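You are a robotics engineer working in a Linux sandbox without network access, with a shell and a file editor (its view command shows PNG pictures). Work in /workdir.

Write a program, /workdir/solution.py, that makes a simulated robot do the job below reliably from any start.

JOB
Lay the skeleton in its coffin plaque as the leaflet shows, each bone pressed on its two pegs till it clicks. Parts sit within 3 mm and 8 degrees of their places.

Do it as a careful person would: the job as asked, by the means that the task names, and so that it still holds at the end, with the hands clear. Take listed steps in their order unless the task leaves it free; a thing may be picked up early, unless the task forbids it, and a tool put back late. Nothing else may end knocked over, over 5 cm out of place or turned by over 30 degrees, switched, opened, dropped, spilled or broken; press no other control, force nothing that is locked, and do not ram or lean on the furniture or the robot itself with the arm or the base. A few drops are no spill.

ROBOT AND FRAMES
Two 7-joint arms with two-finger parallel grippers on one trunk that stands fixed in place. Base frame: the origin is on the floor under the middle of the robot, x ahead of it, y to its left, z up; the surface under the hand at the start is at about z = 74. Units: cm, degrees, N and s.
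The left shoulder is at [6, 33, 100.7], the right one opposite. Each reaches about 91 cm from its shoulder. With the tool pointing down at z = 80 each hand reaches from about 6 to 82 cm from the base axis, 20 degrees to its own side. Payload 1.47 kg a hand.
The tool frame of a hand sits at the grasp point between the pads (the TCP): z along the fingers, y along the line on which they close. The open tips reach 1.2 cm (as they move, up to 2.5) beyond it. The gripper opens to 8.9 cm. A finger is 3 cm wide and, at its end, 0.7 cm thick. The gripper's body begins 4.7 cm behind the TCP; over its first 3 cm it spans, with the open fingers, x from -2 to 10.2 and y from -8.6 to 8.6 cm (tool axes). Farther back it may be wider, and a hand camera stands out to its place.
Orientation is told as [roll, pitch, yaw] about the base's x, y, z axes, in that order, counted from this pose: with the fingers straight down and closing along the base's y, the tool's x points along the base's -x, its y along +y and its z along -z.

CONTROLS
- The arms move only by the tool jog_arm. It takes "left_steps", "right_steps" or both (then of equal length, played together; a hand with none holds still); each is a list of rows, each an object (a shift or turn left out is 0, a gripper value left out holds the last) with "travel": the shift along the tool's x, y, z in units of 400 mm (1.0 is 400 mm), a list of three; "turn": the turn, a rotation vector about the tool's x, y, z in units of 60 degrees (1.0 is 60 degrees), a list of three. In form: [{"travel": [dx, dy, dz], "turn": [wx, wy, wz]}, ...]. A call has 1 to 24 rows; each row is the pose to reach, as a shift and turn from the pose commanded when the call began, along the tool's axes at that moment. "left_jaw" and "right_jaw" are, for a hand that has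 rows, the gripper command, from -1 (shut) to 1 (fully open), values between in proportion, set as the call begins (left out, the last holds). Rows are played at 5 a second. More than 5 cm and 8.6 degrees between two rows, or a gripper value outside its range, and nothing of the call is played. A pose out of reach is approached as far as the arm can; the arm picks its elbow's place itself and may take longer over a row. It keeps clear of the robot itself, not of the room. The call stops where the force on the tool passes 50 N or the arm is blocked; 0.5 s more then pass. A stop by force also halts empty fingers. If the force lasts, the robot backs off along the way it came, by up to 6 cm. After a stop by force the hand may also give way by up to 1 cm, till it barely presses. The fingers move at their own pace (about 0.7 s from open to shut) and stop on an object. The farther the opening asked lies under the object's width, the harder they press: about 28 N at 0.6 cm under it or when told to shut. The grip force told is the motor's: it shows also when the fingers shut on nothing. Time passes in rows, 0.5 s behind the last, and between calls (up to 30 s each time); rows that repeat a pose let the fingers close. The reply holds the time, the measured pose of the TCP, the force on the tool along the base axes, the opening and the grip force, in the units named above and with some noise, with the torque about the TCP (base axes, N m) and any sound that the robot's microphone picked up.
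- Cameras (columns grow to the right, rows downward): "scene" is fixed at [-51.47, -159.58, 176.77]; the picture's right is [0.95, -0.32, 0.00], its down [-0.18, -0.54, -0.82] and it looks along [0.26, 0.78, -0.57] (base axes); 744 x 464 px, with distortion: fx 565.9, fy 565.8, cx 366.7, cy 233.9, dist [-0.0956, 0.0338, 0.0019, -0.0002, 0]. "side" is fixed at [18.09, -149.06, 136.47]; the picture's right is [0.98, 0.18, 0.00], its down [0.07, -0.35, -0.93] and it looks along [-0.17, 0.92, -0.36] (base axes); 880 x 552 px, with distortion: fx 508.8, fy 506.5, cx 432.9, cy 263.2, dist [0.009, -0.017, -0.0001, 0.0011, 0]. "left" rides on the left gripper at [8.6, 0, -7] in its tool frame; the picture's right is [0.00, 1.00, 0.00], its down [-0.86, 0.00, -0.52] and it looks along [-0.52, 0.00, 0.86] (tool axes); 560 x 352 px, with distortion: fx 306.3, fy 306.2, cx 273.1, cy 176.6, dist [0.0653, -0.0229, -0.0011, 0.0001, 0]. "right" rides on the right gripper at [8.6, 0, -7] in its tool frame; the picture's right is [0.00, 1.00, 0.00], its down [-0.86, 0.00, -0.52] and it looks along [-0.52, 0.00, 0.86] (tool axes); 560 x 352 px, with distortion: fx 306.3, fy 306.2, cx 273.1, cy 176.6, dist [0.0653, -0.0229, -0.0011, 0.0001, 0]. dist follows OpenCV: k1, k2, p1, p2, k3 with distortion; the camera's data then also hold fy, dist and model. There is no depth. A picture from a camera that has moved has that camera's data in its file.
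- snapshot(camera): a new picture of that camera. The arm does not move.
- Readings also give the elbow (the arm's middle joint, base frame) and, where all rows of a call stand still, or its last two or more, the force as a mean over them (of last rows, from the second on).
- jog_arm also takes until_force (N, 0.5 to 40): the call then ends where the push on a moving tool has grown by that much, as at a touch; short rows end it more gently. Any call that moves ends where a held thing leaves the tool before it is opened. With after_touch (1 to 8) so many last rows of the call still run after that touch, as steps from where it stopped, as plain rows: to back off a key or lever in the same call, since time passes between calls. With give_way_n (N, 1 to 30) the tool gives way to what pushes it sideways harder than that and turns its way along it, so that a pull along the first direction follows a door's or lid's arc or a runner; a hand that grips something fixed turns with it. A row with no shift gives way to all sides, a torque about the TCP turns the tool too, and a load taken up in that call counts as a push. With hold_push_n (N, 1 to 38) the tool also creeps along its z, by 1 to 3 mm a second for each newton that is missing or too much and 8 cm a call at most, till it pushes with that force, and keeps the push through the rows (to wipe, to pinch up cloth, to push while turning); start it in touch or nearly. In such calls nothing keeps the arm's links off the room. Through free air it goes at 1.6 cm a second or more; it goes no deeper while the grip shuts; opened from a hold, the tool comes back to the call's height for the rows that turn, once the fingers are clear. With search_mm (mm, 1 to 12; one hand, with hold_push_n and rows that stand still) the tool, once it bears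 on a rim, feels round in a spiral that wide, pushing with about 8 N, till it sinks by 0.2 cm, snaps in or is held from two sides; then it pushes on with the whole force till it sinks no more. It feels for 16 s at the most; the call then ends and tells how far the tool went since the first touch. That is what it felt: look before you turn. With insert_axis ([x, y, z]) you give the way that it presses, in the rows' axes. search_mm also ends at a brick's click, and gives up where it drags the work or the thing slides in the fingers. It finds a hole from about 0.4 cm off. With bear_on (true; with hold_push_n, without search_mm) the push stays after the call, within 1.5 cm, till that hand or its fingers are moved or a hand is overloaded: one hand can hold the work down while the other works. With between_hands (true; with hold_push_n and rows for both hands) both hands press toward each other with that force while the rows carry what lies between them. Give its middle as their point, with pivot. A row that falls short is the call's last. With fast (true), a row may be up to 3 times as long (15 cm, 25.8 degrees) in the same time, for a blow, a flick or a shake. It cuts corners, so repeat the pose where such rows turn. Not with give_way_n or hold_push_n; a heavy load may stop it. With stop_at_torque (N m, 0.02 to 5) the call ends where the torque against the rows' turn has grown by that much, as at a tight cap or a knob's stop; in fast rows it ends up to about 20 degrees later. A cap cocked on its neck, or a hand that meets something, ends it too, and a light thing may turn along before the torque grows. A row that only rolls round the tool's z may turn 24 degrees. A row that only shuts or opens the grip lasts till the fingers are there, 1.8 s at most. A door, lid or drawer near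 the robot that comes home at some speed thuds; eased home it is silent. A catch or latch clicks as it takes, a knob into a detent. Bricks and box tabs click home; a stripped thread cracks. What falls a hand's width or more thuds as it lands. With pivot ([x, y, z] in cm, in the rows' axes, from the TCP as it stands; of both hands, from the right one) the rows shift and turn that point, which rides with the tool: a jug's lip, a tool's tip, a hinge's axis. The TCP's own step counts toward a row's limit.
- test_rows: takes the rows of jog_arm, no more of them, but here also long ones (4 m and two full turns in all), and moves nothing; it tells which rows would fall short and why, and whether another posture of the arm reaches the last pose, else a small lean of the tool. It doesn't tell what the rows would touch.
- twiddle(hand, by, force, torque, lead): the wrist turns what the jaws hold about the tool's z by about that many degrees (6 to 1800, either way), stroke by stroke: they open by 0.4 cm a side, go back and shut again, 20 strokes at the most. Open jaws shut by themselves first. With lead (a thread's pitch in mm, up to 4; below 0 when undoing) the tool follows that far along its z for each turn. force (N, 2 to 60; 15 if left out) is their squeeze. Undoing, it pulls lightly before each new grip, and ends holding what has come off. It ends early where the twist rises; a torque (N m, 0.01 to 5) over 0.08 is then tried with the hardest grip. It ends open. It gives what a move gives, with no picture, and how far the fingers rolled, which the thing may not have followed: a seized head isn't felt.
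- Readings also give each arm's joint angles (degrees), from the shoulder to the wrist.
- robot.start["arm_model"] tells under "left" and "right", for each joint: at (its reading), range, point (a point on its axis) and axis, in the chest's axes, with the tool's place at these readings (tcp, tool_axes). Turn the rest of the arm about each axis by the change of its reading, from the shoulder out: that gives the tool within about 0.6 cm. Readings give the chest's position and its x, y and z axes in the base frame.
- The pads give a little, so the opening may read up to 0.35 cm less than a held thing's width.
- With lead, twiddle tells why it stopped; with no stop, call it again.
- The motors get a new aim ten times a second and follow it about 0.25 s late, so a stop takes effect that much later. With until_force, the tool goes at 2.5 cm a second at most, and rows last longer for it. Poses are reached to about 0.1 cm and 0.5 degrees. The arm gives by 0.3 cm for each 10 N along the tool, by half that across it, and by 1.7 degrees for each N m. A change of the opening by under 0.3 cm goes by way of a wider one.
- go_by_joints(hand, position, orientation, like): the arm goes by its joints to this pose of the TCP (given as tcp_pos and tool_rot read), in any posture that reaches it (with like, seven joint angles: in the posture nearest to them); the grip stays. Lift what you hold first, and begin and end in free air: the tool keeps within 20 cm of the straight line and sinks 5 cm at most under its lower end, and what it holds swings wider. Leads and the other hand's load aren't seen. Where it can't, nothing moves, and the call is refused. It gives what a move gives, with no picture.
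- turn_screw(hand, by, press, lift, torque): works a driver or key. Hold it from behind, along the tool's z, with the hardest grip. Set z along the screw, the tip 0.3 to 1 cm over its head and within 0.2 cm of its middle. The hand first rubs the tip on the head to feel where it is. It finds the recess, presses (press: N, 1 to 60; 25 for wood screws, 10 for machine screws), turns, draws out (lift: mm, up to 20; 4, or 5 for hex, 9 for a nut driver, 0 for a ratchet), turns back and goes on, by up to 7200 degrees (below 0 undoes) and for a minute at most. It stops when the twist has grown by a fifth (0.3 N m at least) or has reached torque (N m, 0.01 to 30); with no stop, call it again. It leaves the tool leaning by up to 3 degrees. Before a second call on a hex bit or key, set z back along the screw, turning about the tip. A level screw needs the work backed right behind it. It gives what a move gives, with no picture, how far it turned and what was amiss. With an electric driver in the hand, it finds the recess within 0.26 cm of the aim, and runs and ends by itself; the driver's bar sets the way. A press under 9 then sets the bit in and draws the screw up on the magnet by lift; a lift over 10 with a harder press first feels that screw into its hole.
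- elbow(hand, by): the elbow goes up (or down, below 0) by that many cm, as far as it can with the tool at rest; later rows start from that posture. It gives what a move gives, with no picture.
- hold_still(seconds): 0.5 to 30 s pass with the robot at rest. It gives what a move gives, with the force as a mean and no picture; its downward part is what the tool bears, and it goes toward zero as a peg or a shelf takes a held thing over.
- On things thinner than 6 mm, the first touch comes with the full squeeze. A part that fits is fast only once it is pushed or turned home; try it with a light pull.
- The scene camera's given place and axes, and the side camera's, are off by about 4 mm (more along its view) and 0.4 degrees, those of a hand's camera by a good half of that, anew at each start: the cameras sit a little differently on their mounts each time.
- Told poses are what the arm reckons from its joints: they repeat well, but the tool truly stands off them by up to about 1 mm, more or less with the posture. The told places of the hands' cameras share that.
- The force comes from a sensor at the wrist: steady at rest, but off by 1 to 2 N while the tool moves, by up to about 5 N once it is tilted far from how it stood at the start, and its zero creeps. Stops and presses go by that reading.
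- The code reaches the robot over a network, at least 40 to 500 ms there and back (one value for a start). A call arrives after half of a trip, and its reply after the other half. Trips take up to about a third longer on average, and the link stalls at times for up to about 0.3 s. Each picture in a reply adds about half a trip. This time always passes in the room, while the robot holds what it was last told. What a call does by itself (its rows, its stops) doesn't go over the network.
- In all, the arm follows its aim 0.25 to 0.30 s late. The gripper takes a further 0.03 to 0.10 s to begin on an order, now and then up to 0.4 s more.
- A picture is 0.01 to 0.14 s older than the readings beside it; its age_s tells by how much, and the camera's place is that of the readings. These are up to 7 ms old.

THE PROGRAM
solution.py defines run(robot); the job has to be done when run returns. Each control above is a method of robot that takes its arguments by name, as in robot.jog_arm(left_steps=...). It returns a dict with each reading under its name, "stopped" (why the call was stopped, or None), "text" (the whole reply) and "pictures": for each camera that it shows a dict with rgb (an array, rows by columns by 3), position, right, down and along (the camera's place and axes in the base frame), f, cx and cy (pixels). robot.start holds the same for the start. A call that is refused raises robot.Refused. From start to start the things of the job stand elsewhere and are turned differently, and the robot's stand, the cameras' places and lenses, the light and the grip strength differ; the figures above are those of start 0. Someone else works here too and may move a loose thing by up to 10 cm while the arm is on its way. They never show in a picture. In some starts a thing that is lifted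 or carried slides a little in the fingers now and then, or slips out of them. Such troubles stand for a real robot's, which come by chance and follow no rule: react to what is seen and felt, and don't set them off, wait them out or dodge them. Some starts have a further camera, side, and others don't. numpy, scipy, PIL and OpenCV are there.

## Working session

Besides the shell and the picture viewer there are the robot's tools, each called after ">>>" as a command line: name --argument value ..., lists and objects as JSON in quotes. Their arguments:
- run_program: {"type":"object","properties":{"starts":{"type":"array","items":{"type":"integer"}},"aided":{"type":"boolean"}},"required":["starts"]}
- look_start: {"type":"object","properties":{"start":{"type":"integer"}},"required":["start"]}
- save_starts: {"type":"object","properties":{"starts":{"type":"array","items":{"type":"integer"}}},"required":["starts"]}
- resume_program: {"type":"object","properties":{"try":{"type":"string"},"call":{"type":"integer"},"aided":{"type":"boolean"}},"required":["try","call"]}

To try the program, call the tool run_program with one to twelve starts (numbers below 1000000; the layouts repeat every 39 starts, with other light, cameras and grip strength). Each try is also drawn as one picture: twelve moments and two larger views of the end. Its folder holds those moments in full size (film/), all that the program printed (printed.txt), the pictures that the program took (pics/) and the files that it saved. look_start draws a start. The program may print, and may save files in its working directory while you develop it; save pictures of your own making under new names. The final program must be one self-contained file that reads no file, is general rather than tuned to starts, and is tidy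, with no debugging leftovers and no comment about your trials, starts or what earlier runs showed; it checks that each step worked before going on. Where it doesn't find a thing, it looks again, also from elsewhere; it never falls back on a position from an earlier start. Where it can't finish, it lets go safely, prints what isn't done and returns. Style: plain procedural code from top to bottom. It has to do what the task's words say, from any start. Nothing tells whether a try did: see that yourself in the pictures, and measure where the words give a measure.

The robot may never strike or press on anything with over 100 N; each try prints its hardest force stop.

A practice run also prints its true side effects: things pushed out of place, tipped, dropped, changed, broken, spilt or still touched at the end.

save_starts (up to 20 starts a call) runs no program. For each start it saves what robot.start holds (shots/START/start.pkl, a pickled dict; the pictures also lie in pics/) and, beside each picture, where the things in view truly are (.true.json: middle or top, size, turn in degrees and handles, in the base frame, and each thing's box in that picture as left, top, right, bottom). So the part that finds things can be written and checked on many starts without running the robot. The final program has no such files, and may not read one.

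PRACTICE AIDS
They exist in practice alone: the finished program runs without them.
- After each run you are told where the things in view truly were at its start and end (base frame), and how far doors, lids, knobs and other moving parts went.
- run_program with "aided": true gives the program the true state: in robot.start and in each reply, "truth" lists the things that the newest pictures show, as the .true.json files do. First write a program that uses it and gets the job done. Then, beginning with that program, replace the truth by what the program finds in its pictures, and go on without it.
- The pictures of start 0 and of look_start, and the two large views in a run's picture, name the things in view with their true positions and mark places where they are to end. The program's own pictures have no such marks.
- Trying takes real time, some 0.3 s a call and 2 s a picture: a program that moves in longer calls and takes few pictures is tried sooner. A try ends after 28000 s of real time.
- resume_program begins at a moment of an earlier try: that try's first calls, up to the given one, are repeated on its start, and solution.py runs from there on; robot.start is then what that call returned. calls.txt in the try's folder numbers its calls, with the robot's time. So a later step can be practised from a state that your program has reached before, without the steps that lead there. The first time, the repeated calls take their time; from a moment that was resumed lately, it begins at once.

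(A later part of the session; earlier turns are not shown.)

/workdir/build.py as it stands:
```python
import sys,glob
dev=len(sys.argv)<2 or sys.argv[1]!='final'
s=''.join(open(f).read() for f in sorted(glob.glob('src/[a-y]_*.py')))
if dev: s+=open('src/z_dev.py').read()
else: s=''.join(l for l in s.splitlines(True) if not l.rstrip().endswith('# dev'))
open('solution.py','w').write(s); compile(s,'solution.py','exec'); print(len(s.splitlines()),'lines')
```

```bash
cd /workdir && cat src/e_rescue.py src/f_run.py src/z_dev.py
```

```text
# ------------------------------------------------------------------ picking up a fallen bone

LOOK_REACH = 8.0
LOOKS = [(0, (25, 35, 45, 55)), (85, (-5, 5, 15, 25)), (0, (-5, 5, 45, 55)), (-85, (-5, 5, 15, 25))]
PICKING_LEANS, RELEASING_LEANS = (-26, -14, 0, 10, 22, 36), (-24, -10, 10, 25, 40, 50, 60)


def map_ground(job, hand, centre):
    """The heights of the table, the plaque, its pegs and the known bones round the centre."""
    table = job["table"][hand]
    points = place(flat_frame(*centre[:2], table, 0), grid((-16, -16), (16, 16), 0.1))
    on_plaque = place(np.linalg.inv(job["plaque"]), points)[..., :2]
    heights = table + PLAQUE_THICKNESS * (outside_plaque(on_plaque) < PLAQUE_RIM)
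    for peg in ALL_PEGS:
        heights[np.linalg.norm(on_plaque - peg, axis=-1) < HOLE_RADIUS] += PEG_HEIGHT
    seated = [dict(kind=slot[0], frame=slot_frame(job, hand, slot)) for slot in job["seated"]]
    for bone in seated + [bone for bone in job["bones"] if bone["likeness"] > 0.78]:
        heights[distance_from(bone, points) < 0] = bone["frame"][2, 3]
    return dict(corner=points[0, 0, :2], step=0.1, heights=heights)


def look_for_fallen(job, hand, kind, point, expected):
    """Look at the point from four sides. Gives the bone's middle, with z out of its printed face, or None.

    Where the print doesn't show, the expected frame tells which face bears it."""
    centre = np.array([*point[:2], job["table"][hand] + 1.5])
    views = list(filter(None, [look_at(job, hand, centre, 23, turn, leans) for turn, leans in LOOKS]))
    middle = find_fallen(views, kind, centre, LOOK_REACH, map_ground(job, hand, centre)) if len(views) >= 2 else None
    if middle is None:
        return None
    log("fallen", kind, len(views), middle[:3, 3], "normal", middle[:3, 2], "votes", [print_vote(views, kind, f) for f in (middle, nudged(middle, [0, 0, 0, 0, 180, 0]))], "true", dev_truth(kind, middle))  # dev
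    return max((middle, nudged(middle, [0, 0, 0, 0, 180, 0])),
               key=lambda frame: print_vote(views, kind, frame) + (0 if expected is None else 0.3 * frame[:3, 2] @ expected[:3, 2]))


def hunt(job, kind, point, expected, tiles):
    """Look for a fallen bone at the point and then ever farther round it, in so many places at most.

    Gives the hand that saw it and its middle, or None."""
    spots = point[:2] + grid((-65, -65), (65, 65), 13).reshape(-1, 2)
    spots = [spot for spot in sorted(spots, key=lambda spot: np.linalg.norm(spot - point[:2]))
             if cv2.pointPolygonTest(job["work area"], tuple(spot), True) > -9]
    for spot in spots[:tiles]:
        hand = "left" if spot[1] > 6 * -SIDE[job["working"] or "left"] else "right"
        middle = look_for_fallen(job, hand, kind, spot, expected)
        if middle is not None and np.linalg.norm(middle[:2, 3] - spot) > 4:
            middle = look_for_fallen(job, hand, kind, middle[:3, 3], expected)
        if middle is not None:
            return hand, middle
    return None


def finger_ends(width):
    """Points on the ends of both fingers, in the tool's frame, on their way in to that width."""
    rim = [(x, 0) for x in np.linspace(-1.5, 1.5, 11)] + [(x, z) for x in (-1.5, 1.5) for z in (-0.5, -1.0, -1.5)]
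    return np.array([(x, side * y, finger_corner(width)[2] + z) for side in (-1, 1)
                     for y in width / 2 + np.linspace(0, 1.2, 5) for x, z in rim])


def free_grips(hand, kind, middle, ground):
    """Grips across any of the bone's axes, as deep as the things round it allow, each with the bone's frame
    in the shut fingers and with how far the pads overlap it."""
    corners = place(middle, edges_of(kind)[0])
    half = np.array([*BONES[kind]["size"], BONE_THICKNESS]) / 2
    for axis, sign in ((axis, sign) for axis in range(3) if abs(middle[2, axis]) < 0.6 for sign in (1, -1)):
        azimuth = np.degrees(np.arctan2(middle[1, axis], middle[0, axis])) + 90 * sign
        width = np.ptp(corners @ heading(azimuth + 90))
        fingers, tip = finger_ends(width), finger_corner(width)[2]
        spread = np.diag(half - 0.3 if axis == 2 else [0.4, 0.4, half[2]]) * (np.arange(3) != axis)
        bearing = [place(middle, np.vstack([spread, -spread]) + side * half * (np.arange(3) == axis)) for side in (-1, 1)]
        for lean, offset in ((lean, offset) for lean in PICKING_LEANS for offset in (-1.1, -0.6, 0, 0.6, 1.1)):
            pose = pose_with(hand, [offset, 0, tip], middle[:3, 3], azimuth, lean)
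            ends = place(tool_frame(pose), fingers)
            pose[2] += 0.2 + (np.maximum(height_at(ground, ends), corners[:, 2].min()) - ends[:, 2]).max()
            into_tool = np.linalg.inv(tool_frame(pose))
            overlap = min(np.minimum(1.6 - np.abs(local[:, 0]), tip - local[:, 2]).max()
                          for local in (place(into_tool, points) for points in bearing))
            held = into_tool @ middle
            squaring = Rotation.align_vectors([0, sign, 0], held[:3, axis])[0].as_matrix()
            yield dict(hand=hand, pose=pose, width=width, overlap=overlap, way=(hand, axis, sign), slope=abs(middle[2, axis]),
                       held=frame_of(held[:3, 3] * [1, 0, 1], squaring @ held[:3, :3]))


def release_of(kind, grip, lean):
    """With the hand at that lean: the bone's tilt from face up, and the heights of the TCP and of the bone's
    middle when the bone or the fingers touch the table."""
    tool = tool_frame([0, 0, 0, 0, lean])
    middle = tool @ grip["held"]
    lowest = np.vstack([place(middle, edges_of(kind)[0]), place(tool, finger_ends(grip["width"]))])[:, 2].min()
    return np.degrees(np.arccos(np.clip(middle[2, 2], -1, 1))), -lowest, middle[2, 3] - lowest


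def rescue_plan(job, looker, kind, middle):
    """The grip, and the lean at which to let go, that bring a fallen bone nearest to lying face up.

    A bone that lies face down is first stood on its edge, and laid over with the next grip."""
    ground = map_ground(job, looker, middle[:3, 3])
    ground["heights"] = ndimage.maximum_filter(ground["heights"], 3)
    plans = []
    for hand in SIDE:
        for grip in free_grips(hand, kind, middle, ground):
            pose = grip["pose"] = raised(grip["pose"], job["table"][hand] - job["table"][looker])
            if grip["overlap"] < 0.15 or not all(can_stand(job, hand, raised(pose, height)) for height in (0, 6)):
                continue
            cost = (80 * max(0.5 - grip["overlap"], 0) + 40 * grip["slope"] + 0.15 * abs(pose[4] - 5) + 3 * (hand != looker)
                    + 0.2 * max(abs(pose[3] - outward(hand, pose)) - 100, 0) + 25 * job["setbacks"].count(grip["way"]))
            for lean in RELEASING_LEANS:
                tilt, _, height = release_of(kind, grip, lean)
                left_to_do = np.interp(tilt, [10, 45, 70, 95, 125], [0, 15, 50, 52, 100])
                plans.append(dict(grip, lean=lean, tilt=tilt, cost=cost + left_to_do + 12 * height + 0.1 * abs(lean - 10)))
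    return min(plans, key=lambda plan: plan["cost"], default=None)


def move_fallen(job, kind, plan):
    """Take a fallen bone to a bare spot and let go of it at the plan's lean. Gives its middle there, or None."""
    hand, pose, opening = plan["hand"], plan["pose"], plan["width"] + 0.9
    height = job["table"][hand] + release_of(kind, plan, plan["lean"])[1]
    goals = [pose_with(hand, plan["held"][:3, 3], spot, outward(hand, spot) + 55 * SIDE[hand], plan["lean"])
             for spot in free_spots(job, None)]
    goals = [raised(goal, height - goal[2]) for goal in goals]
    goal = next((goal for goal in goals if can_stand(job, hand, goal) and can_stand(job, hand, raised(goal, 6))), None)
    if goal is None or not travel(job, hand, raised(pose, 6), opening=opening):
        return None
    glide(job, hand, [raised(pose, 2.5)], step=0.5, until_force=4)
    settle(job, hand, raised(pose, 2.5), 0.1)
    touched = feel_down(job, hand, pose, 3)
    log("rescue grip", touched, measured_pose(job, hand) - pose)  # dev
    if measured_pose(job, hand)[2] - pose[2] > plan["overlap"] or not take_hold(job, hand):
        set_fingers(job, hand, opening)
    log("rescue held", opening_of(job, hand), is_holding(job, hand))  # dev
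    glide(job, hand, [raised(pose, 6)])
    upright = np.array([*goal[:2], job["table"][hand] + 9, goal[3], min(goal[4], 10)])
    if not carry(job, hand, upright):
        return None
    glide(job, hand, [raised(goal, upright[2] - goal[2])], pause=2)
    lower_and_let_go(job, hand, goal)
    glide(job, hand, [raised(goal, upright[2] - goal[2]), upright])
    return tool_frame(goal) @ plan["held"]


def recover(job, kind, slots, point, tiles):
    """Find a bone that lies anyhow, near the point at first, and get it to lie face up within reach of a grip."""
    expected = None
    locate_plaque(job, job["working"] or "left")
    for _ in range(9):
        found = hunt(job, kind, point, expected, tiles)
        if found is None:
            return False
        hand, middle = found
        top = top_face(middle)
        bone = {"kind": kind, "likeness": 0.9, "face up": True,
                "frame": flat_frame(*top[:2, 3], top_of_loose(job, hand), yaw_of(top))}
        if middle[2, 2] > 0.98 and abs(top[2, 3] - bone["frame"][2, 3]) < 0.35 and choose_plan(job, [bone], slots):
            job["bones"].append(bone)
            return True
        plan = rescue_plan(job, hand, kind, middle)
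        log("RESCUE", plan and {k: v for k, v in plan.items() if k != "held"})  # dev
        if plan is None:
            return False
        expected = move_fallen(job, kind, plan)
        if expected is None:
            job["setbacks"].append(plan["way"])
            set_fingers(job, plan["hand"], plan["width"] + 0.9)
        point = measured_pose(job, plan["hand"]) if expected is None else expected[:3, 3]
    return False


# ------------------------------------------------------------------------------------ the job


def is_in_slot(job, hand, slot, frame, leeway):
    """Whether a bone's top face with that frame lies in the slot, either way round if the bone allows it."""
    error = np.linalg.inv(slot_frame(job, hand, slot)) @ frame
    along = abs(error[1, 1]) if BONES[slot[0]]["reversible"] else error[1, 1]
    return np.linalg.norm(error[:3, 3]) < leeway and min(along, error[2, 2]) > np.cos(np.radians(8))


def confirm(job, hand, view, slot):
    """Count the slot's bone as laid only if the picture, or else a look from four sides, shows it in its place."""
    job["seated"] = [other for other in job["seated"] if other != slot]
    kind, wanted = slot[0], slot_frame(job, hand, slot)
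    sits = False
    if view:
        frame, likeness = fit_interior(view, kind, wanted)
        purple = is_purple(sample(view, view["rgb"], place(wanted, faces_of(kind)[None, :, :2]))).mean()
        sits = likeness > 0.5 and purple < 0.5 and is_in_slot(job, hand, slot, frame, 0.3)
        log("sits", kind, sits, likeness, purple, (np.linalg.inv(wanted) @ frame)[:2, 3])  # dev
    if not sits:
        locate_plaque(job, hand)
        wanted = slot_frame(job, hand, slot)
        middle = look_for_fallen(job, hand, kind, wanted[:3, 3], wanted)
        sits = middle is not None and is_in_slot(job, hand, slot, top_face(middle), 0.6)
    if sits:
        job["seated"].append(slot)
    return sits


def try_plan(job, plan, slots):
    """Carry out one plan, and put right what goes wrong on the way. True if the bone sits in its slot after it."""
    hand, kind, slot = plan["hand"], plan["bone"]["kind"], plan["slot"]
    bone = look_closely(job, plan)
    if bone and not bone["face up"]:
        forget(job, bone)
        recover(job, kind, slots, bone["frame"][:3, 3], 1)
        return False
    held = pick(job, plan, bone) if bone else None
    if held is None:
        job["setbacks"].append((kind, hand, plan["turn"]))
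        return False
    if slot is None and set_down(job, hand, kind, held, plan["staged"]):
        return False
    if slot is not None and seat(job, plan, held):
        if confirm(job, hand, take_picture(job, hand), slot):
            return True
    elif take_hold(job, hand) and put_back(job, hand, kind, held):
        return False
    point = measured_pose(job, hand)
    if is_holding(job, hand):
        lower_and_let_go(job, hand, raised(point, job["table"][hand] + 2.8 - point[2]))
    recover(job, kind, slots, point, 9)
    return False


def lay_bone(job, kind, slots):
    """Lay one bone of the kind in one of the slots. True if it sits there."""
    searches = 0
    last_place = job["plaque"][:3, 3]
    job["setbacks"] = []
    for _ in range(16):
        bones = candidates(job, kind)
        plan = choose_plan(job, bones, slots)
        if plan:
            log("PLAN", kind, {k: v for k, v in plan.items() if k not in ("bone", "staged")}, plan["bone"]["frame"][:2, 3], "t", job["now"]["time"])  # dev
            last_place = plan["bone"]["frame"][:3, 3]
            if try_plan(job, plan, slots):
                return True
            continue
        log("NO PLAN", kind, searches, len(bones))  # dev
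        searches += 1
        if searches > 6:
            break
        if bones and searches % 2 == 0:
            forget(job, bones[0])
            recover(job, kind, slots, bones[0]["frame"][:3, 3], 1)
        elif searches % 3 == 0:
            recover(job, kind, slots, last_place, 40)
        else:
            search(job, kind, (7, -7, 0, 12, 3)[searches - 1])
    return False


def lay_skeleton(job):
    """Work through the leaflet's steps in their order. False at the first that can't be done."""
    for kind, _ in SLOTS:
        slots = [slot for slot in SLOTS if slot[0] == kind and slot not in job["seated"]]
        if slots and not lay_bone(job, kind, slots):
            return False
    return True


def inspect(job):
    """Look over the whole skeleton, and strike the bones that don't sit from the list of those laid."""
    hand = job["working"] or "left"
    view = look_at(job, hand, job["plaque"][:3, 3], 28)
    return all([confirm(job, hand, view, slot) for slot in SLOTS])


def new_job(robot):
    return {"robot": robot, "now": robot.start, "heard": "", "working": None, "plaque": None, "work area": None,
            "mount": {hand: np.zeros(6) for hand in SIDE}, "table": {hand: 74.0 for hand in SIDE},
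            "obstacles": dict(corner=MAP_LOW, step=MAP_STEP, heights=np.zeros((1, 1))),
            "aim": {hand: np.array([-0.04, 0.0]) for hand in SIDE}, "bones": [], "seated": [], "setbacks": []}


def run(robot):
    job = new_job(robot)
    job["robot"] = dev_wrap(robot, job)  # dev
    if not survey(job):
        print("The plaque was not found or could not be measured.")
    elif lay_skeleton(job) and not inspect(job) and lay_skeleton(job):
        inspect(job)
    if job["working"]:
        park(job, job["working"])
    missing = [slot[0] for slot in SLOTS if slot not in job["seated"]]
    print("Not laid: " + ", ".join(missing) if missing else "All fifteen bones have clicked on their pegs.")


# ---- dev only
import pickle as _pk, time as _tm
_DEV = {"n": 0, "truth": None, "lines": []}
_NM={'flat skeleton ribcage':'ribcage','flat skeleton skull':'skull','flat skeleton pelvis':'pelvis','thigh bone':'thigh','shin bone':'shin','flat skeleton foot':'foot','upper arm bone':'upper arm','forearm bone':'forearm','flat skeleton hand':'hand'}
def _f(a):
    if isinstance(a,(np.ndarray,)): return str(np.round(a.astype(float),2).tolist())
    if isinstance(a,(float,np.floating)): return "%.2f"%a
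    if isinstance(a,dict): return " ".join("%s=%s"%(k,_f(v)) for k,v in a.items())
    if isinstance(a,(list,tuple)): return "["+",".join(_f(v) for v in a)+"]"
    return str(a)
def log(*a):
    with open("log.txt","a") as f: f.write("#%d "%_DEV["n"]+" ".join(_f(x) for x in a)+"\n")
class _Wrap:
    def __init__(s,r,job): s.r=r; s.start=r.start; s.Refused=r.Refused; s.job=job
    def __getattr__(s,name):
        def call(**kw):
            try: out=getattr(s.r,name)(**kw)
            except s.r.Refused as e: log("REFUSED",name,str(e)); raise
            _DEV["n"]+=1
            if name=="snapshot":
                _DEV["truth"]=out.get("truth")
                j=s.job
                _pk.dump(dict(picture=out["pictures"][kw["camera"]],hand=kw["camera"],truth=out.get("truth"),now={k:v for k,v in j["now"].items() if k not in("pictures","truth")},mount=j["mount"][kw["camera"]],table=dict(j["table"]),plaque=j["plaque"],seated=list(j["seated"])),open("v%04d.pkl"%_DEV["n"],"wb"))
            else:
                extra=[l for l in out["text"].split("\n") if not l.startswith(("left","right","chest","time")) and "as much as was asked" not in l and l!="heard: snap"]
                if extra: log("NOTE",name,extra)
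                with open("trace.txt","a") as f: f.write("%d %s t=%s %s"%(_DEV["n"],name,out["time"]," | ".join("%s %s %s w=%s F=%s q=%s"%(h[0],out[h+"_tcp_pos"],out[h+"_tool_rot"],out[h+"_gripper_width"],out[h+"_force"],np.round(out[h+"_joint angles"]).astype(int).tolist()) for h in SIDE if h+"_steps" in kw or kw.get("hand")==h))+" "+str(out["stopped"] or "")+" "+str(out.get("heard") or "")+"\n")
            return out
        return call
def dev_wrap(robot,job): return _Wrap(robot,job)
def dev_survey(job,paper,views):
    paper=paper['heights']
    pts=place(flat_frame(0,0,74,0),grid(MAP_LOW,MAP_HIGH,MAP_STEP))
    st=np.array([np.where(in_picture(v,pts)[...,None],sample(v,v["rgb"],pts),0) for v in views]).max(0)
    st[...,0]=np.where(paper>0,255,st[...,0]); st[...,1]=np.where(paper>0,st[...,1]*0.6,st[...,1])
    log("edge",find_edge(views,74,job["plaque"])); cv2.imwrite("leaflets.png",st.transpose(1,0,2)[::-1,::-1,::-1].astype(np.uint8))
def dev_held(tag,job,hand,view,kind,guess,frame,likeness):
    d=np.linalg.inv(guess)@frame
    t=[x for x in _DEV["truth"] or [] if _NM.get(x["name"])==kind and np.linalg.norm(x["centre"][:2]-frame[:2,3])<3]
    tr=[(np.array(x["centre"])+[0,0,0.55]-frame[:3,3]).round(2).tolist()+[round(wrap(2*(x["yaw"]-yaw_of(frame)))/2),x["tilt"]] for x in t]
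    log(tag,kind,"like",likeness,"moved",d[:2,3],yaw_of(d),"w",opening_of(job,hand),"true",tr)
    _pk.dump(dict(tag=tag,kind=kind,guess=guess,frame=frame),open("h%04d.pkl"%_DEV["n"],"wb"))
def dev_truth(kind,frame):
    return [(x["centre"],x["tilt"]) for x in _DEV["truth"] or [] if _NM.get(x["name"])==kind and np.linalg.norm(x["centre"][:2]-frame[:2,3])<6]
```

```bash
cd /workdir && cat src/b_vision.py
```

```text
# ----------------------------------------------------------------------------------- pictures


def prepare(picture, mount):
    """A picture with its camera's frame, corrected by the mount's error, and its brightness."""
    u, _, vt = np.linalg.svd(np.column_stack([picture["right"], picture["down"], picture["along"]]))
    told = frame_of(picture["position"], u @ vt)
    rgb = picture["rgb"].astype(np.float32)
    paleness = (rgb[..., 1] + np.minimum(rgb[..., 1], rgb[..., 2])) / 2
    return dict(rgb=rgb, told=told, frame=nudged(told, mount), light=np.log(paleness + 8),
                focal=np.array([picture["f"], picture.get("fy", picture["f"])]),
                centre=np.array([picture["cx"], picture["cy"]]), dist=np.array(picture.get("dist", np.zeros(5))))


def project(view, points, camera=None):
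    local = place(np.linalg.inv(view["frame"] if camera is None else camera), points)
    depth = np.maximum(local[..., 2], 1e-3)
    x, y = np.clip(local[..., 0] / depth, -1.3, 1.3), np.clip(local[..., 1] / depth, -1.3, 1.3)
    k1, k2, p1, p2, k3 = view["dist"]
    r2 = x * x + y * y
    gain = 1 + r2 * (k1 + r2 * (k2 + r2 * k3))
    bent = np.stack([x * gain + 2 * p1 * x * y + p2 * (r2 + 2 * x * x),
                     y * gain + p1 * (r2 + 2 * y * y) + 2 * p2 * x * y], -1)
    return bent * view["focal"] + view["centre"]


def in_picture(view, points, border=2):
    pixels = project(view, points)
    return ((pixels >= border) & (pixels <= np.array(view["rgb"].shape[1::-1]) - 1 - border)).all(-1)


def pixel_size(view, point):
    """How many cm a pixel spans at the point."""
    return place(np.linalg.inv(view["frame"]), point)[2] / view["focal"][0]


def sample(view, layer, points):
    pixels = project(view, points).astype(np.float32)
    return cv2.remap(layer, pixels, None, cv2.INTER_LINEAR, borderMode=cv2.BORDER_REPLICATE)


def grid(low, high, step):
    """Points (x, y) from low to high, with y down the rows and x along the columns."""
    counts = np.round(np.subtract(high, low) / step).astype(int) + 1
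    return np.stack(np.meshgrid(low[0] + step * np.arange(counts[0]), low[1] + step * np.arange(counts[1])), -1)


def blur(image, sigma):
    return cv2.GaussianBlur(image.astype(np.float32), (0, 0), sigma)


def disc(radius):
    size = 2 * int(round(radius)) + 1
    return cv2.getStructuringElement(cv2.MORPH_ELLIPSE, (size, size))


def warmth(rgb):
    """Above zero for wood and pegs, near zero for white, below zero for purple."""
    return np.log((rgb[..., 0] + 8) / (rgb[..., 2] + 8))


def is_purple(rgb):
    return (np.log((rgb[..., 2] + 8) / (rgb[..., 1] + 8)) > 0.1) & (warmth(rgb) < 0.1)


# ------------------------------------------------------------------------------- finding bones

DRAWING_HALF, DRAWING_STEP = 3.6, 0.02
DETAIL = 0.3


@lru_cache(maxsize=None)
def drawing(kind):
    """A bone from above: its shade, its shade without the print, and the distance from its outline."""
    size = int(round(2 * DRAWING_HALF / DRAWING_STEP)) + 1

    def paint(shapes):
        image = np.zeros((size, size), np.uint8)
        for rounding, points in shapes:
            one = np.zeros_like(image)
            cv2.fillPoly(one, [np.round((np.array(points) + DRAWING_HALF) / DRAWING_STEP).astype(np.int32)], 1)
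            image |= cv2.distanceTransform(1 - one, cv2.DIST_L2, cv2.DIST_MASK_PRECISE) <= rounding / DRAWING_STEP
        return (image | image[:, ::-1]) > 0

    face = paint(BONES[kind]["face"])
    holes = paint([(HOLE_RADIUS, [hole]) for hole in BONES[kind]["holes"]])
    blank = np.where(holes, 0.25, np.where(face, 1.0, 0.45))
    outside = (ndimage.distance_transform_edt(~face) - ndimage.distance_transform_edt(face)) * DRAWING_STEP
    return np.where(paint(BONES[kind]["marks"]), 0.3, blank), blank, outside


def look_up(image, points):
    index = (points + DRAWING_HALF) / DRAWING_STEP
    return ndimage.map_coordinates(image, [index[..., 1], index[..., 0]], np.float32, order=1, mode="nearest")


@lru_cache(maxsize=None)
def soft_drawing(kind, softness, printed=True):
    return np.log(blur(drawing(kind)[0 if printed else 1], softness / DRAWING_STEP))


def detail(image, mask, step):
    """What is left inside the mask when slow changes of the light are taken out, scaled to length one."""
    fine = (image - blur(image * mask, DETAIL / step) / (blur(mask, DETAIL / step) + 1e-6))[mask]
    return fine / (np.linalg.norm(fine) + 1e-6)


def fit_bone(view, kind, frame, margin=0.25):
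    """Move the frame of a bone's top face until its drawing fits the picture. Gives frame and likeness.

    The drawing counts up to the margin beyond the outline."""
    step = max(round(float(pixel_size(view, frame[:3, 3])), 2), 0.04)
    half = np.ceil((np.array(BONES[kind]["size"]) / 2 + 0.4) / step) * step
    points = grid(-half, half, step)
    mask = look_up(drawing(kind)[2], points) < margin
    wanted = detail(look_up(soft_drawing(kind, step), points), mask, step)
    probes = np.diag([0.5, 0.5, 0, 0, 0, 15])[[0, 1, 5]] * step

    def misfit(pose):
        return detail(sample(view, view["light"], place(pose, points)), mask, step) - wanted

    error = misfit(frame)
    for _ in range(12):
        slopes = np.column_stack([misfit(nudged(frame, probe)) - misfit(nudged(frame, -probe)) for probe in probes])
        move = np.clip(np.linalg.lstsq(slopes, -error, rcond=None)[0], -1.5, 1.5)
        trials = [nudged(frame, 2 * gain * move @ probes) for gain in (0.5, 1, 2)]
        errors = [misfit(trial) for trial in trials]
        best = int(np.argmin([e @ e for e in errors]))
        if errors[best] @ errors[best] > error @ error - 1e-4:
            break
        frame, error = trials[best], errors[best]
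    return frame, 1 - error @ error / 2


def fit_interior(view, kind, frame):
    """Fit a bone by its holes and its print alone, for when its outline is lost in the hand's shadow."""
    return max((fit_bone(view, kind, nudged(frame, [0, shift, 0, 0, 0, 0]), margin=-0.12) for shift in (0, -0.25, 0.25)),
               key=lambda fit: fit[1])


def from_holes(kind, points):
    return np.min([np.linalg.norm(points - hole, axis=-1) for hole in BONES[kind]["holes"]], axis=0)


def print_seen(view, kind, frame):
    """How well the print shows on a fitted bone: near one on its front, near zero on its blank back."""
    step = max(round(float(pixel_size(view, frame[:3, 3])), 2), 0.04)
    half = np.ceil(np.array(BONES[kind]["size"]) / 2 / step) * step
    points = grid(-half, half, step)
    mask = (look_up(drawing(kind)[2], points) < -0.12 - step) & (from_holes(kind, points) > HOLE_RADIUS + 0.1 + step)
    marks = look_up(soft_drawing(kind, step) - soft_drawing(kind, step, printed=False), points)
    return detail(marks, mask, step) @ detail(sample(view, view["light"], place(frame, points)), mask, step)


SEARCH_STEP = 0.15


@lru_cache(maxsize=None)
def search_patterns(kind):
    """For every tenth degree of turn: the yaw, the bone's pattern and its mask."""
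    half = np.ceil((np.hypot(*BONES[kind]["size"]) / 2 + 0.2) / SEARCH_STEP) * SEARCH_STEP
    points = grid((-half, -half), (half, half), SEARCH_STEP)
    shade = soft_drawing(kind, SEARCH_STEP)
    shade = shade - blur(shade, DETAIL / DRAWING_STEP)
    patterns = []
    for yaw in range(0, 180 if BONES[kind]["reversible"] else 360, 10):
        local = place(flat_frame(0, 0, 0, -yaw), points)[..., :2]
        mask = (look_up(drawing(kind)[2], local) < 0.3).astype(np.float32)
        pattern = look_up(shade, local) * mask
        patterns.append((yaw, pattern / np.linalg.norm(pattern), mask))
    return patterns


def find_bones(view, low, high, height, kinds=tuple(BONES)):
    """The bones whose top faces lie at that height between the corners low and high, best first."""
    points = place(flat_frame(0, 0, height, 0), grid(low, high, SEARCH_STEP))
    seen = in_picture(view, points, border=8)
    if not seen.any():
        return []
    rows, columns = np.nonzero(seen)
    window = np.s_[max(rows.min() - 8, 0):rows.max() + 9, max(columns.min() - 8, 0):columns.max() + 9]
    points, seen = points[window], seen[window]
    smoothing = max(0.7 * SEARCH_STEP / pixel_size(view, points[seen].mean(0)), 0.5)
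    light = sample(view, blur(view["light"], smoothing), points)
    fine = light - blur(light, DETAIL / SEARCH_STEP)
    fine /= np.sqrt(blur(fine * fine, 2.0) + 0.03 ** 2)
    scores, yaws = np.zeros((2, len(kinds)) + fine.shape, np.float32)
    for index, kind in enumerate(kinds):
        for yaw, pattern, mask in search_patterns(kind):
            score = cv2.filter2D(fine, -1, pattern) / np.sqrt(cv2.filter2D(fine * fine, -1, mask) + 0.1 * mask.sum())
            yaws[index][score > scores[index]] = yaw
            scores[index] = np.maximum(scores[index], score)
    best = scores.max(0) * seen
    peaks = np.argwhere((best == ndimage.maximum_filter(best, 15)) & (best > 0.47))
    found = []
    for row, column in sorted(peaks, key=lambda peak: -best[tuple(peak)])[:24]:
        near = np.s_[max(row - 6, 0):row + 7, max(column - 6, 0):column + 7]
        fits = []
        for index in np.argsort([-score[near].max() for score in scores])[:3]:
            if fits and (fits[0]["likeness"] < 0.6 or scores[index][near].max() < 0.7 * best[row, column]):
                break
            at = np.unravel_index(scores[index][near].argmax(), scores[index][near].shape)
            for turn in (0, 180) if kinds[index] in ("foot", "hand") else (0,):
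                frame, likeness = fit_bone(view, kinds[index], flat_frame(*points[near][at], yaws[index][near][at] + turn))
                fits.append(dict(kind=kinds[index], frame=frame, likeness=likeness))
        found.append(max(fits, key=lambda fit: fit["likeness"]))
    bones = []
    for bone in sorted(found, key=lambda fit: -fit["likeness"]):
        if bone["likeness"] > 0.68 and not any(covers(other, bone["frame"][:3, 3], 0.6) for other in bones):
            bones.append(bone)
    return bones


def distance_from(bone, points):
    """How far the points lie outside the bone's outline, seen from above."""
    local = place(np.linalg.inv(bone["frame"]), np.atleast_2d(points))[..., :2]
    beyond = np.linalg.norm(np.maximum(np.abs(local) - DRAWING_HALF, 0), axis=-1)
    return look_up(drawing(bone["kind"])[2], local) + beyond


def covers(bone, point, margin):
    return distance_from(bone, point)[0] < margin


# ------------------------------------------------------------------ finding a bone that has fallen

EDGE_STEP = 0.15


@lru_cache(maxsize=None)
def edges_of(kind):
    """Points along the outline and the holes on both faces of a bone, about its middle, with their
    directions and with the way that the outline's wall faces."""
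    _, blank, outside = drawing(kind)
    rows = []
    for mask, has_wall in ((outside < 0, 1), (blank < 0.3, 0)):
        for contour in cv2.findContours(mask.astype(np.uint8), cv2.RETR_EXTERNAL, cv2.CHAIN_APPROX_NONE)[0]:
            line = ndimage.gaussian_filter1d(contour[:, 0] * DRAWING_STEP - DRAWING_HALF, 3, axis=0, mode="wrap")
            steps = np.roll(line, -1, 0) - line
            lengths = np.linalg.norm(steps, axis=1)
            for index in np.searchsorted(np.cumsum(lengths), np.arange(0, lengths.sum() - 0.05, EDGE_STEP)):
                dx, dy = steps[index] / lengths[index]
                rows += [[*line[index], face * BONE_THICKNESS / 2, dx, dy, 0, -dy * has_wall, dx * has_wall, 0]
                         for face in (1, -1)]
    return np.hsplit(np.array(rows), 3)


def visible_edges(kind, middle, camera):
    """The starts and the ends of the short pieces of edge that a camera at that point sees of a bone."""
    points, directions, walls = edges_of(kind)
    toward = place(np.linalg.inv(middle), camera)
    toward /= np.linalg.norm(toward)
    seen = (points[:, 2] * toward[2] > 0.06) | (walls @ toward > 0.15)
    across = points @ [toward[1], -toward[0], 0]
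    rims = [(*points[end, :2], z) for end in (across.argmin(), across.argmax()) for z in np.arange(-0.45, 0.5, EDGE_STEP)]
    starts = np.vstack([points[seen], rims])
    return place(middle, [starts, starts + EDGE_STEP * np.vstack([directions[seen], [[0, 0, 1]] * len(rims)])])


def edge_field(layers, softness):
    """At each pixel the doubled angle of the edge that runs through it, as a complex number up to length one."""
    slopes = [cv2.Sobel(layer, -1, 0, 1) - 1j * cv2.Sobel(layer, -1, 1, 0) for layer in layers]
    strength = sum(np.abs(slope) ** 2 for slope in slopes)
    field = sum(slope ** 2 for slope in slopes) / ((strength + blur(strength, 1.5)) / 2 + 0.04)
    return blur(field.real, softness) + 1j * blur(field.imag, softness)


def doubled(starts, ends):
    """The doubled angles of pieces of edge, as complex numbers of their length."""
    step = (ends - starts) @ [1, 1j]
    return step ** 2 / (np.abs(step) + 1e-9)


def colour_layers(view):
    return [blur(view["light"], 0.7), blur(warmth(view["rgb"]), 1.0)]


@lru_cache(maxsize=None)
def faces_of(kind):
    """Points all over both faces of a bone, about its middle, but for where pegs may stand in its holes."""
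    points = grid((-3, -3), (3, 3), 0.25).reshape(-1, 2)
    points = points[(look_up(drawing(kind)[2], points) < -0.1) & (from_holes(kind, points) > 0.45)]
    return np.array([(x, y, face * BONE_THICKNESS / 2) for x, y in points for face in (1, -1)])


def may_rest(kind, middle, ground):
    """Whether the bone neither lies deep in the known things nor floats high over them."""
    points = place(middle, faces_of(kind))
    return -0.6 < (points[:, 2] - height_at(ground, points)).min() < 1.3


def rough_poses(views, kind, centre, reach, ground):
    """Frames for the bone's middle, within reach of the centre, that lay its edges on edges in all views."""
    size = fft.next_fast_len(int(2 * (reach + 4) / EDGE_STEP))
    plane = place(flat_frame(*centre, 0), grid([0, 0], [size - 1] * 2, 1) * EDGE_STEP - reach - 4)
    spots = place(flat_frame(*centre, 0), grid([-reach] * 2, [reach] * 2, EDGE_STEP))
    spots[..., 2] = height_at(ground, spots)
    spots = np.array([spots + [0, 0, height] for height in np.arange(0.55, 4.5, 0.28)])

    def on_plane(camera, points):
        hits = camera + (points - camera) * (centre[2] - camera[2]) / (points[..., 2:] - camera[2])
        return (hits - plane[0, 0])[..., :2] / EDGE_STEP

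    sights = []
    for view in views:
        camera = view["frame"][:3, 3]
        field = edge_field([sample(view, layer, plane) for layer in colour_layers(view)], 0.6) * in_picture(view, plane)
        sights.append((camera, fft.fft2(field), on_plane(camera, spots).astype(np.float32)))
    attitudes = [(way, tilt, turn - way) for tilt in range(0, 91, 15)
                 for way in np.linspace(0, 360, 1 + int(22 * np.sin(np.radians(tilt))), endpoint=False)
                 for turn in range(0, 180 if BONES[kind]["reversible"] else 360, 12)]
    found = []
    for axes in Rotation.from_euler("ZXZ", attitudes, degrees=True).as_matrix():
        levels = int(((edges_of(kind)[0] @ axes[2]).max() + 0.9) / 0.28)
        total, length = 0, 0
        for camera, spectrum, cells in sights:
            starts, ends = on_plane(camera, visible_edges(kind, frame_of(centre, axes), camera)) - on_plane(camera, centre)
            pattern = np.zeros((size, size), np.complex64)
            np.add.at(pattern, tuple(np.round(starts).astype(int).T[::-1]), doubled(starts, ends))
            score = fft.ifft2(spectrum * fft.fft2(pattern).conj()).real
            total += cv2.remap(score, np.vstack(cells[:levels]), None, cv2.INTER_NEAREST).reshape(spots[:levels].shape[:3])
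            length += np.linalg.norm(ends - starts, axis=1).sum()
        for _ in range(3):
            level, row, column = at = np.unravel_index(total.argmax(), total.shape)
            found.append((total[at] / length ** 0.75, frame_of(spots[at], axes)))
            total[:, max(row - 8, 0):row + 9, max(column - 8, 0):column + 9] = 0
    poses = []
    for _, middle in sorted(found, key=lambda one: -one[0])[:1500]:
        if len(poses) < 36 and sum(np.linalg.norm((middle - other)[:3, 3]) < 0.8 for other in poses) < 3 \
                and may_rest(kind, middle, ground):
            poses.append(middle)
    return poses


def fit_edges(views, fields, kind, middle, steps):
    """Move a bone's middle, by ever smaller steps, until its edges fit best. Gives the fit and the frame."""
    def match(frame):
        total, length = 0, 1e-6
        for view, field in zip(views, fields):
            starts, ends = project(view, visible_edges(kind, frame, view["frame"][:3, 3]))
            total += (ndimage.map_coordinates(field, starts.T[::-1], order=1) @ doubled(starts, ends).conj()).real
            length += np.linalg.norm(ends - starts, axis=1).sum()
        return total / length

    best = (match(middle), middle)
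    for step in steps:
        for change in np.diag([step] * 3 + [40 * step] * 3):
            trials = [nudged(best[1], sign * change) for sign in (1, -1)]
            best = max([best] + [(match(trial), trial) for trial in trials], key=lambda one: one[0])
    return best


def print_vote(views, kind, middle):
    """Above zero if the views show a print on the upper face of that frame, below zero if they show it blank."""
    face = top_face(middle)
    vote = 0
    for view in views:
        toward = place(np.linalg.inv(face), view["frame"][:3, 3])
        facing = toward[2] / np.linalg.norm(toward)
        if facing > 0.25 and in_picture(view, face[:3, 3], 15):
            vote += facing * (print_seen(view, kind, face) - 0.3)
    return vote


def find_fallen(views, kind, centre, reach, ground):
    """The frame of the middle of a bone that lies in any attitude near the centre, or None."""
    soft, sharp = ([edge_field(colour_layers(view), softness) for view in views] for softness in (2.0, 0.7))
    fits = [fit_edges(views, soft, kind, middle, (0.15, 0.08)) for middle in rough_poses(views, kind, centre, reach, ground)]
    fits = [fit_edges(views, sharp, kind, middle, (0.08, 0.08, 0.04, 0.04, 0.02))
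            for _, middle in sorted(fits, key=lambda fit: -fit[0])[:12]]
    log("fallen fits", [(fit[0], fit[1][:3, 3], may_rest(kind, fit[1], ground)) for fit in sorted(fits, key=lambda fit: -fit[0])[:12:4]])  # dev
    fits = [fit for fit in fits if fit[0] > 0.52 and may_rest(kind, fit[1], ground)]
    return max(fits, key=lambda fit: fit[0])[1] if fits else None


# ------------------------------------------------------------------ finding the plaque and pegs


def outside_plaque(points):
    """How far points of the plaque's frame lie outside its purple face (below zero: inside)."""
    edges = np.roll(PURPLE_FACE, -1, 0) - PURPLE_FACE
    outward = np.column_stack([-edges[:, 1], edges[:, 0]]) / np.linalg.norm(edges, axis=1)[:, None]
    return (np.asarray(points)[..., :2] @ outward.T - (PURPLE_FACE * outward).sum(1)).max(-1)


def purple_votes(view):
    """1 where the picture is purple, -1 where it is not, and 0 where it is too dark to tell."""
    rgb = blur(view["rgb"], 0.8)
    return np.where(is_purple(rgb), 1.0, np.where(rgb.max(-1) > 40, -1.0, 0.0)).astype(np.float32)


def plaque_pattern(points):
    outside = outside_plaque(points)
    return (np.where(outside < 0, 1.0, -1.0) * (np.abs(outside) < 2.0)).astype(np.float32)


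def find_plaque(views, table):
    """The plaque's frame (on the table) by its purple outline, or None."""
    height = table + PLAQUE_THICKNESS
    votes = [purple_votes(view) for view in views]

    def vote_at(points):
        each = [sample(view, vote, points) * in_picture(view, points) for view, vote in zip(views, votes)]
        return np.clip(np.sum(each, 0), -1, 1).astype(np.float32)

    points = place(flat_frame(0, 0, height, 0), grid((10, -70), (110, 70), 0.6))
    vote = vote_at(points)
    local = grid((-16.8, -16.8), (16.8, 16.8), 0.6)
    best = (0, None)
    for yaw in range(0, 360, 4):
        pattern = plaque_pattern(place(flat_frame(0, 0, 0, -yaw), local))
        _, score, _, (column, row) = cv2.minMaxLoc(cv2.filter2D(vote, -1, pattern / np.abs(pattern).sum()))
        if score > best[0]:
            best = (score, flat_frame(*points[row, column], yaw))
    if best[0] < 0.45:
        return None
    frame = best[1]
    local = grid((-10, -15), (10, 15), 0.15)
    pattern = plaque_pattern(local) * (np.abs(outside_plaque(local)) < 1.0)
    for step in (0.4, 0.4, 0.2, 0.2, 0.1, 0.1, 0.05):
        for change in np.diag([step, step, 0, 0, 0, 4 * step])[[0, 1, 5]]:
            frame = max((nudged(frame, change * sign) for sign in (0, 1, -1)),
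                        key=lambda trial: (vote_at(place(trial, local)) * pattern).sum())
    return nudged(frame, [0, 0, -PLAQUE_THICKNESS, 0, 0, 0])


def find_pegs(view, plaque, pegs, leeway):
    """Look for the pegs within the leeway of where the plaque's frame puts them.

    Gives the numbers of those that are seen, and where they are seen, in that frame."""
    step = 0.06
    points = grid((-8.4, -14.4), (8.4, 14.4), step)
    world = place(nudged(plaque, [0, 0, PEG_MIDDLE, 0, 0, 0]), points)
    rgb = sample(view, blur(view["rgb"], 0.6), world)
    orange = (rgb[..., 0] - rgb[..., 2]) / (rgb[..., 0] + rgb[..., 2] + 20)
    bumps = cv2.morphologyEx(orange, cv2.MORPH_TOPHAT, disc(0.45 / step))
    around = blur(is_purple(rgb), 0.45 / step)
    bumps *= in_picture(view, world) & (around > 0.4)
    smooth = np.minimum(blur(bumps, 0.15 / step), 0.3)
    shifts = grid((-leeway, -leeway), (leeway, leeway), 0.1).reshape(-1, 1, 2)
    best = (0, pegs)
    for turn in np.linspace(-3, 3, 13) * leeway if len(pegs) > 4 else [0]:
        trials = place(flat_frame(0, 0, 0, turn), pegs)[:, :2] + shifts
        scores = cv2.remap(smooth, ((trials - points[0, 0]) / step).astype(np.float32), None, cv2.INTER_LINEAR).sum(1)
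        if scores.max() > best[0]:
            best = (scores.max(), trials[scores.argmax()])
    numbers, seen = [], []
    for number, start in enumerate(best[1]):
        column, row = np.round((start - points[0, 0]) / step).astype(int)
        near = np.s_[max(row - 13, 0):row + 14, max(column - 13, 0):column + 14]
        spot, peak = start, 0
        for _ in range(4):
            values = bumps[near] * (np.linalg.norm(points[near] - spot, axis=-1) < 0.42)
            peak = values.max(initial=0)
            weights = np.clip(values, 0.25 * peak, 0.6 * peak) - 0.25 * peak + 1e-9
            spot = (points[near] * weights[..., None]).sum((0, 1)) / weights.sum()
        if peak > 0.1 and np.linalg.norm(spot - start) < 0.35 and (values > 0.4 * peak).sum() * step ** 2 > 0.07 \
                and in_picture(view, place(plaque, [*spot, PEG_MIDDLE]), border=12):
            numbers.append(number)
            seen.append(spot)
    return np.array(numbers, int), np.reshape(seen, (-1, 2))


def fit_plaque(plaque, pegs, seen, weights):
    """The plaque's frame that puts the pegs where they are seen, and what is left over at each peg."""
    def left_over(change):
        return place(flat_frame(change[0], change[1], 0, change[2]), pegs)[:, :2] - seen

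    fit = least_squares(lambda change: np.append(left_over(change) * weights[:, None], 0.04 * change[2]),
                        [*np.median(seen - pegs, 0), 0], loss="soft_l1", f_scale=0.04)
    return nudged(plaque, [fit.x[0], fit.x[1], 0, 0, 0, fit.x[2]]), np.linalg.norm(left_over(fit.x), axis=1)


# ------------------------------------------------------------------- finding what is in the way

MAP_LOW, MAP_HIGH, MAP_STEP = np.array([10.0, -70.0]), np.array([110.0, 70.0]), 0.5
CHAIR_HEIGHT, CHAIR_REACH = 18.0, 53.0


def find_edge(views, table, plaque):
    """The y of the table's right edge: the straight line at which the picture turns dark."""
    points = place(flat_frame(0, 0, table, 0), grid((32, MAP_LOW[1]), (78, plaque[1, 3] - 20), MAP_STEP))
    light = np.max([sample(view, view["light"], points) * in_picture(view, points) for view in views], axis=0)
    steps = np.median((light[2:] - light[:-2]) * (light[:-2] > 0), axis=1)
    return points[1 + steps.argmax() if steps.max() > 0.25 else (light.min(1) > 0).argmax(), 0, 1]


def map_obstacles(views, table, plaque):
    """How high things reach over each spot: the leaflets, which lean away from the robot, and the
    back of the chair, which stands by the near half of the table's right edge."""
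    points = place(flat_frame(0, 0, table, 0), grid(MAP_LOW, MAP_HIGH, MAP_STEP))
    from_plaque = outside_plaque(place(np.linalg.inv(plaque), points))
    paper, wood = np.zeros((2,) + from_plaque.shape, bool)
    for view in views:
        rgb = sample(view, blur(view["rgb"], 1.0), points)
        seen = in_picture(view, points) & (from_plaque > 1.5)
        table_top = seen & (from_plaque < 22) & (warmth(rgb) > 0.2)
        if table_top.sum() < 400:
            continue
        green = np.percentile(rgb[table_top][:, 1], 70)
        usual = np.median(warmth(rgb[table_top & (rgb[..., 1] > 0.8 * green)]))
        paper |= seen & (warmth(rgb) < 0.45 * usual) & (rgb[..., 1] > 0.9 * green)
        wood |= seen & (warmth(rgb) > 0.75 * usual) & (rgb[..., 1] > 0.6 * green)
    labels, _ = ndimage.label(ndimage.binary_closing(paper & ~wood))
    sheets = np.zeros(paper.shape, np.uint8)
    for label, (rows, columns) in enumerate(ndimage.find_objects(labels), 1):
        cells = np.argwhere(labels == label)[:, ::-1].astype(np.int32)
        if (rows.stop - rows.start) * MAP_STEP > 9 and points[0, columns.stop - 1, 0] > plaque[0, 3] + 12:
            cv2.fillConvexPoly(sheets, cv2.convexHull(cells), 1)
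    behind = np.maximum.accumulate(sheets, axis=1) & ~ndimage.binary_opening(wood, iterations=2)
    heights = ndimage.maximum_filter(np.minimum(LEAFLET_SLOPE * MAP_STEP * np.cumsum(behind, axis=1), 30) * behind, 5)
    heights[(points[..., 1] < find_edge(views, table, plaque) - 2) & (points[..., 0] < CHAIR_REACH)] = CHAIR_HEIGHT
    return dict(corner=MAP_LOW, step=MAP_STEP, heights=heights)
```

```bash
cd /workdir && ls runs | tail -20; cat ed.py; cat exp.py; cat drop_test.py; nproc; free -g
```

```text
011_start17
011_start19
011_start28
011_start33
011_start4
011_start8
012_start8
013_start10
013_start20
013_start21
013_start22
013_start23
013_start24
013_start25
013_start26
013_start27
013_start29
013_start33
013_start8
014_start29
def sub(path, old, new):
    s=open(path).read(); assert s.count(old)==1, (path, s.count(old), old)
    open(path,'w').write(s.replace(old,new))
def cut(path, start, end, new):
    s=open(path).read(); a=s.index(start); b=s.index(end,a) if end else len(s)
    open(path,'w').write(s[:a]+new+s[b:])
A,B,C,D,E,F,Z=['src/'+n+'.py' for n in ('a_model','b_vision','c_motion','d_task','e_rescue','f_run','z_dev')]
# exp.py try call body.py : dev build + a driver that restores the job from the v-pkl of that call
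import sys,pickle,subprocess,numpy as np,glob,os
t,call,body=sys.argv[1],int(sys.argv[2]),sys.argv[3]
subprocess.run(['python3','build.py'])
vs=sorted(glob.glob(f'runs/{t}/v*.pkl')); mount={}
for f in vs:
    n=int(f[-8:-4])
    if n>call: break
    d=pickle.load(open(f,'rb')); mount[d['hand']]=d['mount'].tolist(); last=d
for f in vs:
    e=pickle.load(open(f,'rb'))
    if not np.any(mount.get(e['hand'],0)) and np.any(e['mount']): mount[e['hand']]=e['mount'].tolist()
    if all(np.any(m) for m in mount.values()): break
hs=[f for f in sorted(glob.glob(f'runs/{t}/h*.pkl')) if int(f[-8:-4])<=call]
h=pickle.load(open(hs[-1],'rb')) if hs else dict(kind=None,frame=np.eye(4))
s=f'''

def restore(robot):
    job = new_job(robot) if "new_job" in globals() else {{"robot": robot, "now": robot.start, "heard": "", "working": None, "obstacles": np.zeros(grid(MAP_LOW, MAP_HIGH, MAP_STEP).shape[:2]), "bones": [], "setbacks": []}}
    job["robot"]=dev_wrap(robot,job)
    job["mount"]={{k:np.array(v) for k,v in {mount!r}.items()}}; job["table"]={ {k:float(v) for k,v in last['table'].items()}!r}
    job["plaque"]=np.array({last['plaque'].tolist()!r}); job["seated"]={last['seated']!r}; job["working"]={last['hand']!r}
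    job["now"]=job["robot"].hold_still(seconds=0.5)
    return job,{last['hand']!r},{h['kind']!r},np.array({h['frame'].tolist()!r})
'''
open('solution.py','a').write(s+open(body).read())

def run(robot):
    job = {"robot": robot, "now": robot.start, "heard": "", "working": None,
           "mount": {hand: np.zeros(6) for hand in SIDE}, "table": {hand: 74.0 for hand in SIDE},
           "obstacles": np.zeros(grid(MAP_LOW, MAP_HIGH, MAP_STEP).shape[:2]),
           "plaque": None, "bones": [], "seated": [], "setbacks": []}
    job["robot"] = dev_wrap(robot, job)
    rng=np.random.default_rng(int(abs(robot.start["left_tcp_pos"][0]*100)))
    survey(job)
    parts = [bone["frame"][:2, 3] for bone in job["bones"] if bone["likeness"] > 0.85]
    job["work area"] = cv2.convexHull(np.vstack(parts + [place(job["plaque"], PURPLE_FACE)[:, :2]]).astype(np.float32))
    k=int(rng.choice([0,2,3,5,7]))
    for slot in SLOTS[:k]:
        lay_bone(job, slot[0], [s for s in SLOTS if s[0] == slot[0] and s not in job["seated"]])
    done=0; used=[]
    order=[s[0] for s in SLOTS[k:]]; order=order[:2]+list(rng.permutation(order[2:]))
    for kind in order:
        if done>=6: break
        bs=[b for b in job["bones"] if b["kind"]==kind and b["likeness"]>0.85 and not b.get("dropped")]
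        if not bs: continue
        bone=bs[0]
        lean0=rng.choice([10,10,40]); 
        opts=[(picking_cost(job,h,bone,t,lean0),h,t) for h in SIDE for t in ((0,180) if rng.random()<0.6 else (90,270))]
        opts=sorted(o for o in opts if o[0] is not None)
        if not opts: continue
        plan=dict(bone=bone,hand=opts[0][1],turn=opts[0][2],lean=lean0,slot=None); hand=plan["hand"]
        b=look_closely(job,plan); held=pick(job,plan,b) if b else None
        if held is None: continue
        for _ in range(200):
            if done<4:
                p=place(job["plaque"],[rng.uniform(-7,7),rng.uniform(-14,6)])
                if outside_plaque(place(np.linalg.inv(job["plaque"]),p))>1: continue
            else: p=free_spots(job,None)[int(rng.integers(30))]
            lean=rng.choice([10,-25,55,70]) if lean0==10 else rng.choice([-30,-40])
            pose=np.array([p[0],p[1],74+(6.2 if lean==10 else 7.2),outward(hand,p)+rng.uniform(-80,80),lean])
            if can_stand(job,hand,pose) and all(np.linalg.norm(p[:2]-u)>7.5 for u in used): break
        travel(job,hand,raised(pose,2)); glide(job,hand,[pose]); used.append(p[:2])
        set_fingers(job,hand,opening_of(job,hand)+2.5); glide(job,hand,[raised(pose,5)])
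        job["bones"].append(dict(kind=kind,frame=flat_frame(p[0],p[1],75.1,0),likeness=0.9,dropped=True))
        c=np.array([p[0],p[1],75.5]); ns=[]
        glide(job,hand,[raised(pose,5)],opening=0)
        for turn,leans in ((0,(25,35,45)),(0,(60,)),(-70,(55,45)),(-85,(-5,5,15)),(0,(-5,5,15)),(85,(-5,5,15)),(70,(55,45))):
            v=look_at(job,hand,c,20,turn,leans); ns.append(_DEV["n"] if v else None)
        _pk.dump(dict(kind=kind,point=c,views=ns,bones=[dict(b) for b in job["bones"][:-1]],seated=list(job["seated"]),plaque=job["plaque"]),open("d%04d.pkl"%_DEV["n"],"wb"))
        log("DROP",kind,c,plan["turn"],lean0,lean,ns,[(t["centre"],t["yaw"],t["tilt"]) for t in _DEV["truth"] or [] if _NM.get(t["name"])==kind and np.linalg.norm(t["centre"][:2]-c[:2])<7])
        done+=1
    park(job,job["working"])
2
               total        used        free      shared  buff/cache   available
Mem:               3           0           3           0           0           3
Swap:              0           0           0
```

```bash
cd /workdir && python3 build.py && cp solution.py sol_lib.py && cp -r src src_v4; df -h . | tail -1; du -sh runs; cat stats.py | head -40
```

```text
1696 lines
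/dev/vda        252G  4.1G   78G   5% /
2.5G	runs
import json,glob,pickle,numpy as np
for s in range(39):
    try: d=pickle.load(open(f'shots/{s}/start.pkl','rb'))
    except Exception as e: continue
    th={}
    for f in glob.glob(f'shots/{s}/pics/*.true.json'):
        for t in json.load(open(f))['things']:
            th[(t['name'],tuple(t['centre']))]=t
    pl=[t for t in th.values() if 'plaque' in t['name']][0]
    b=np.array([t['centre'] for t in th.values() if 'plaque' not in t['name']])
    D=np.linalg.norm(b[:,None,:2]-b[None,:,:2],axis=2)+np.eye(len(b))*99
    print(s,len(b),'pl',pl['centre'],pl['size'],pl['yaw'],'x',b[:,0].min(),b[:,0].max(),'y',b[:,1].min(),b[:,1].max(),'z',b[:,2].min(),b[:,2].max(),'dmin %.1f'%D.min(),list(d['pictures']),d['left_tcp_pos'],d['right_tcp_pos'], d['chest position'])
    sz={t['name']:t['size'] for t in th.values()}
    if s<4: print(sz)
```

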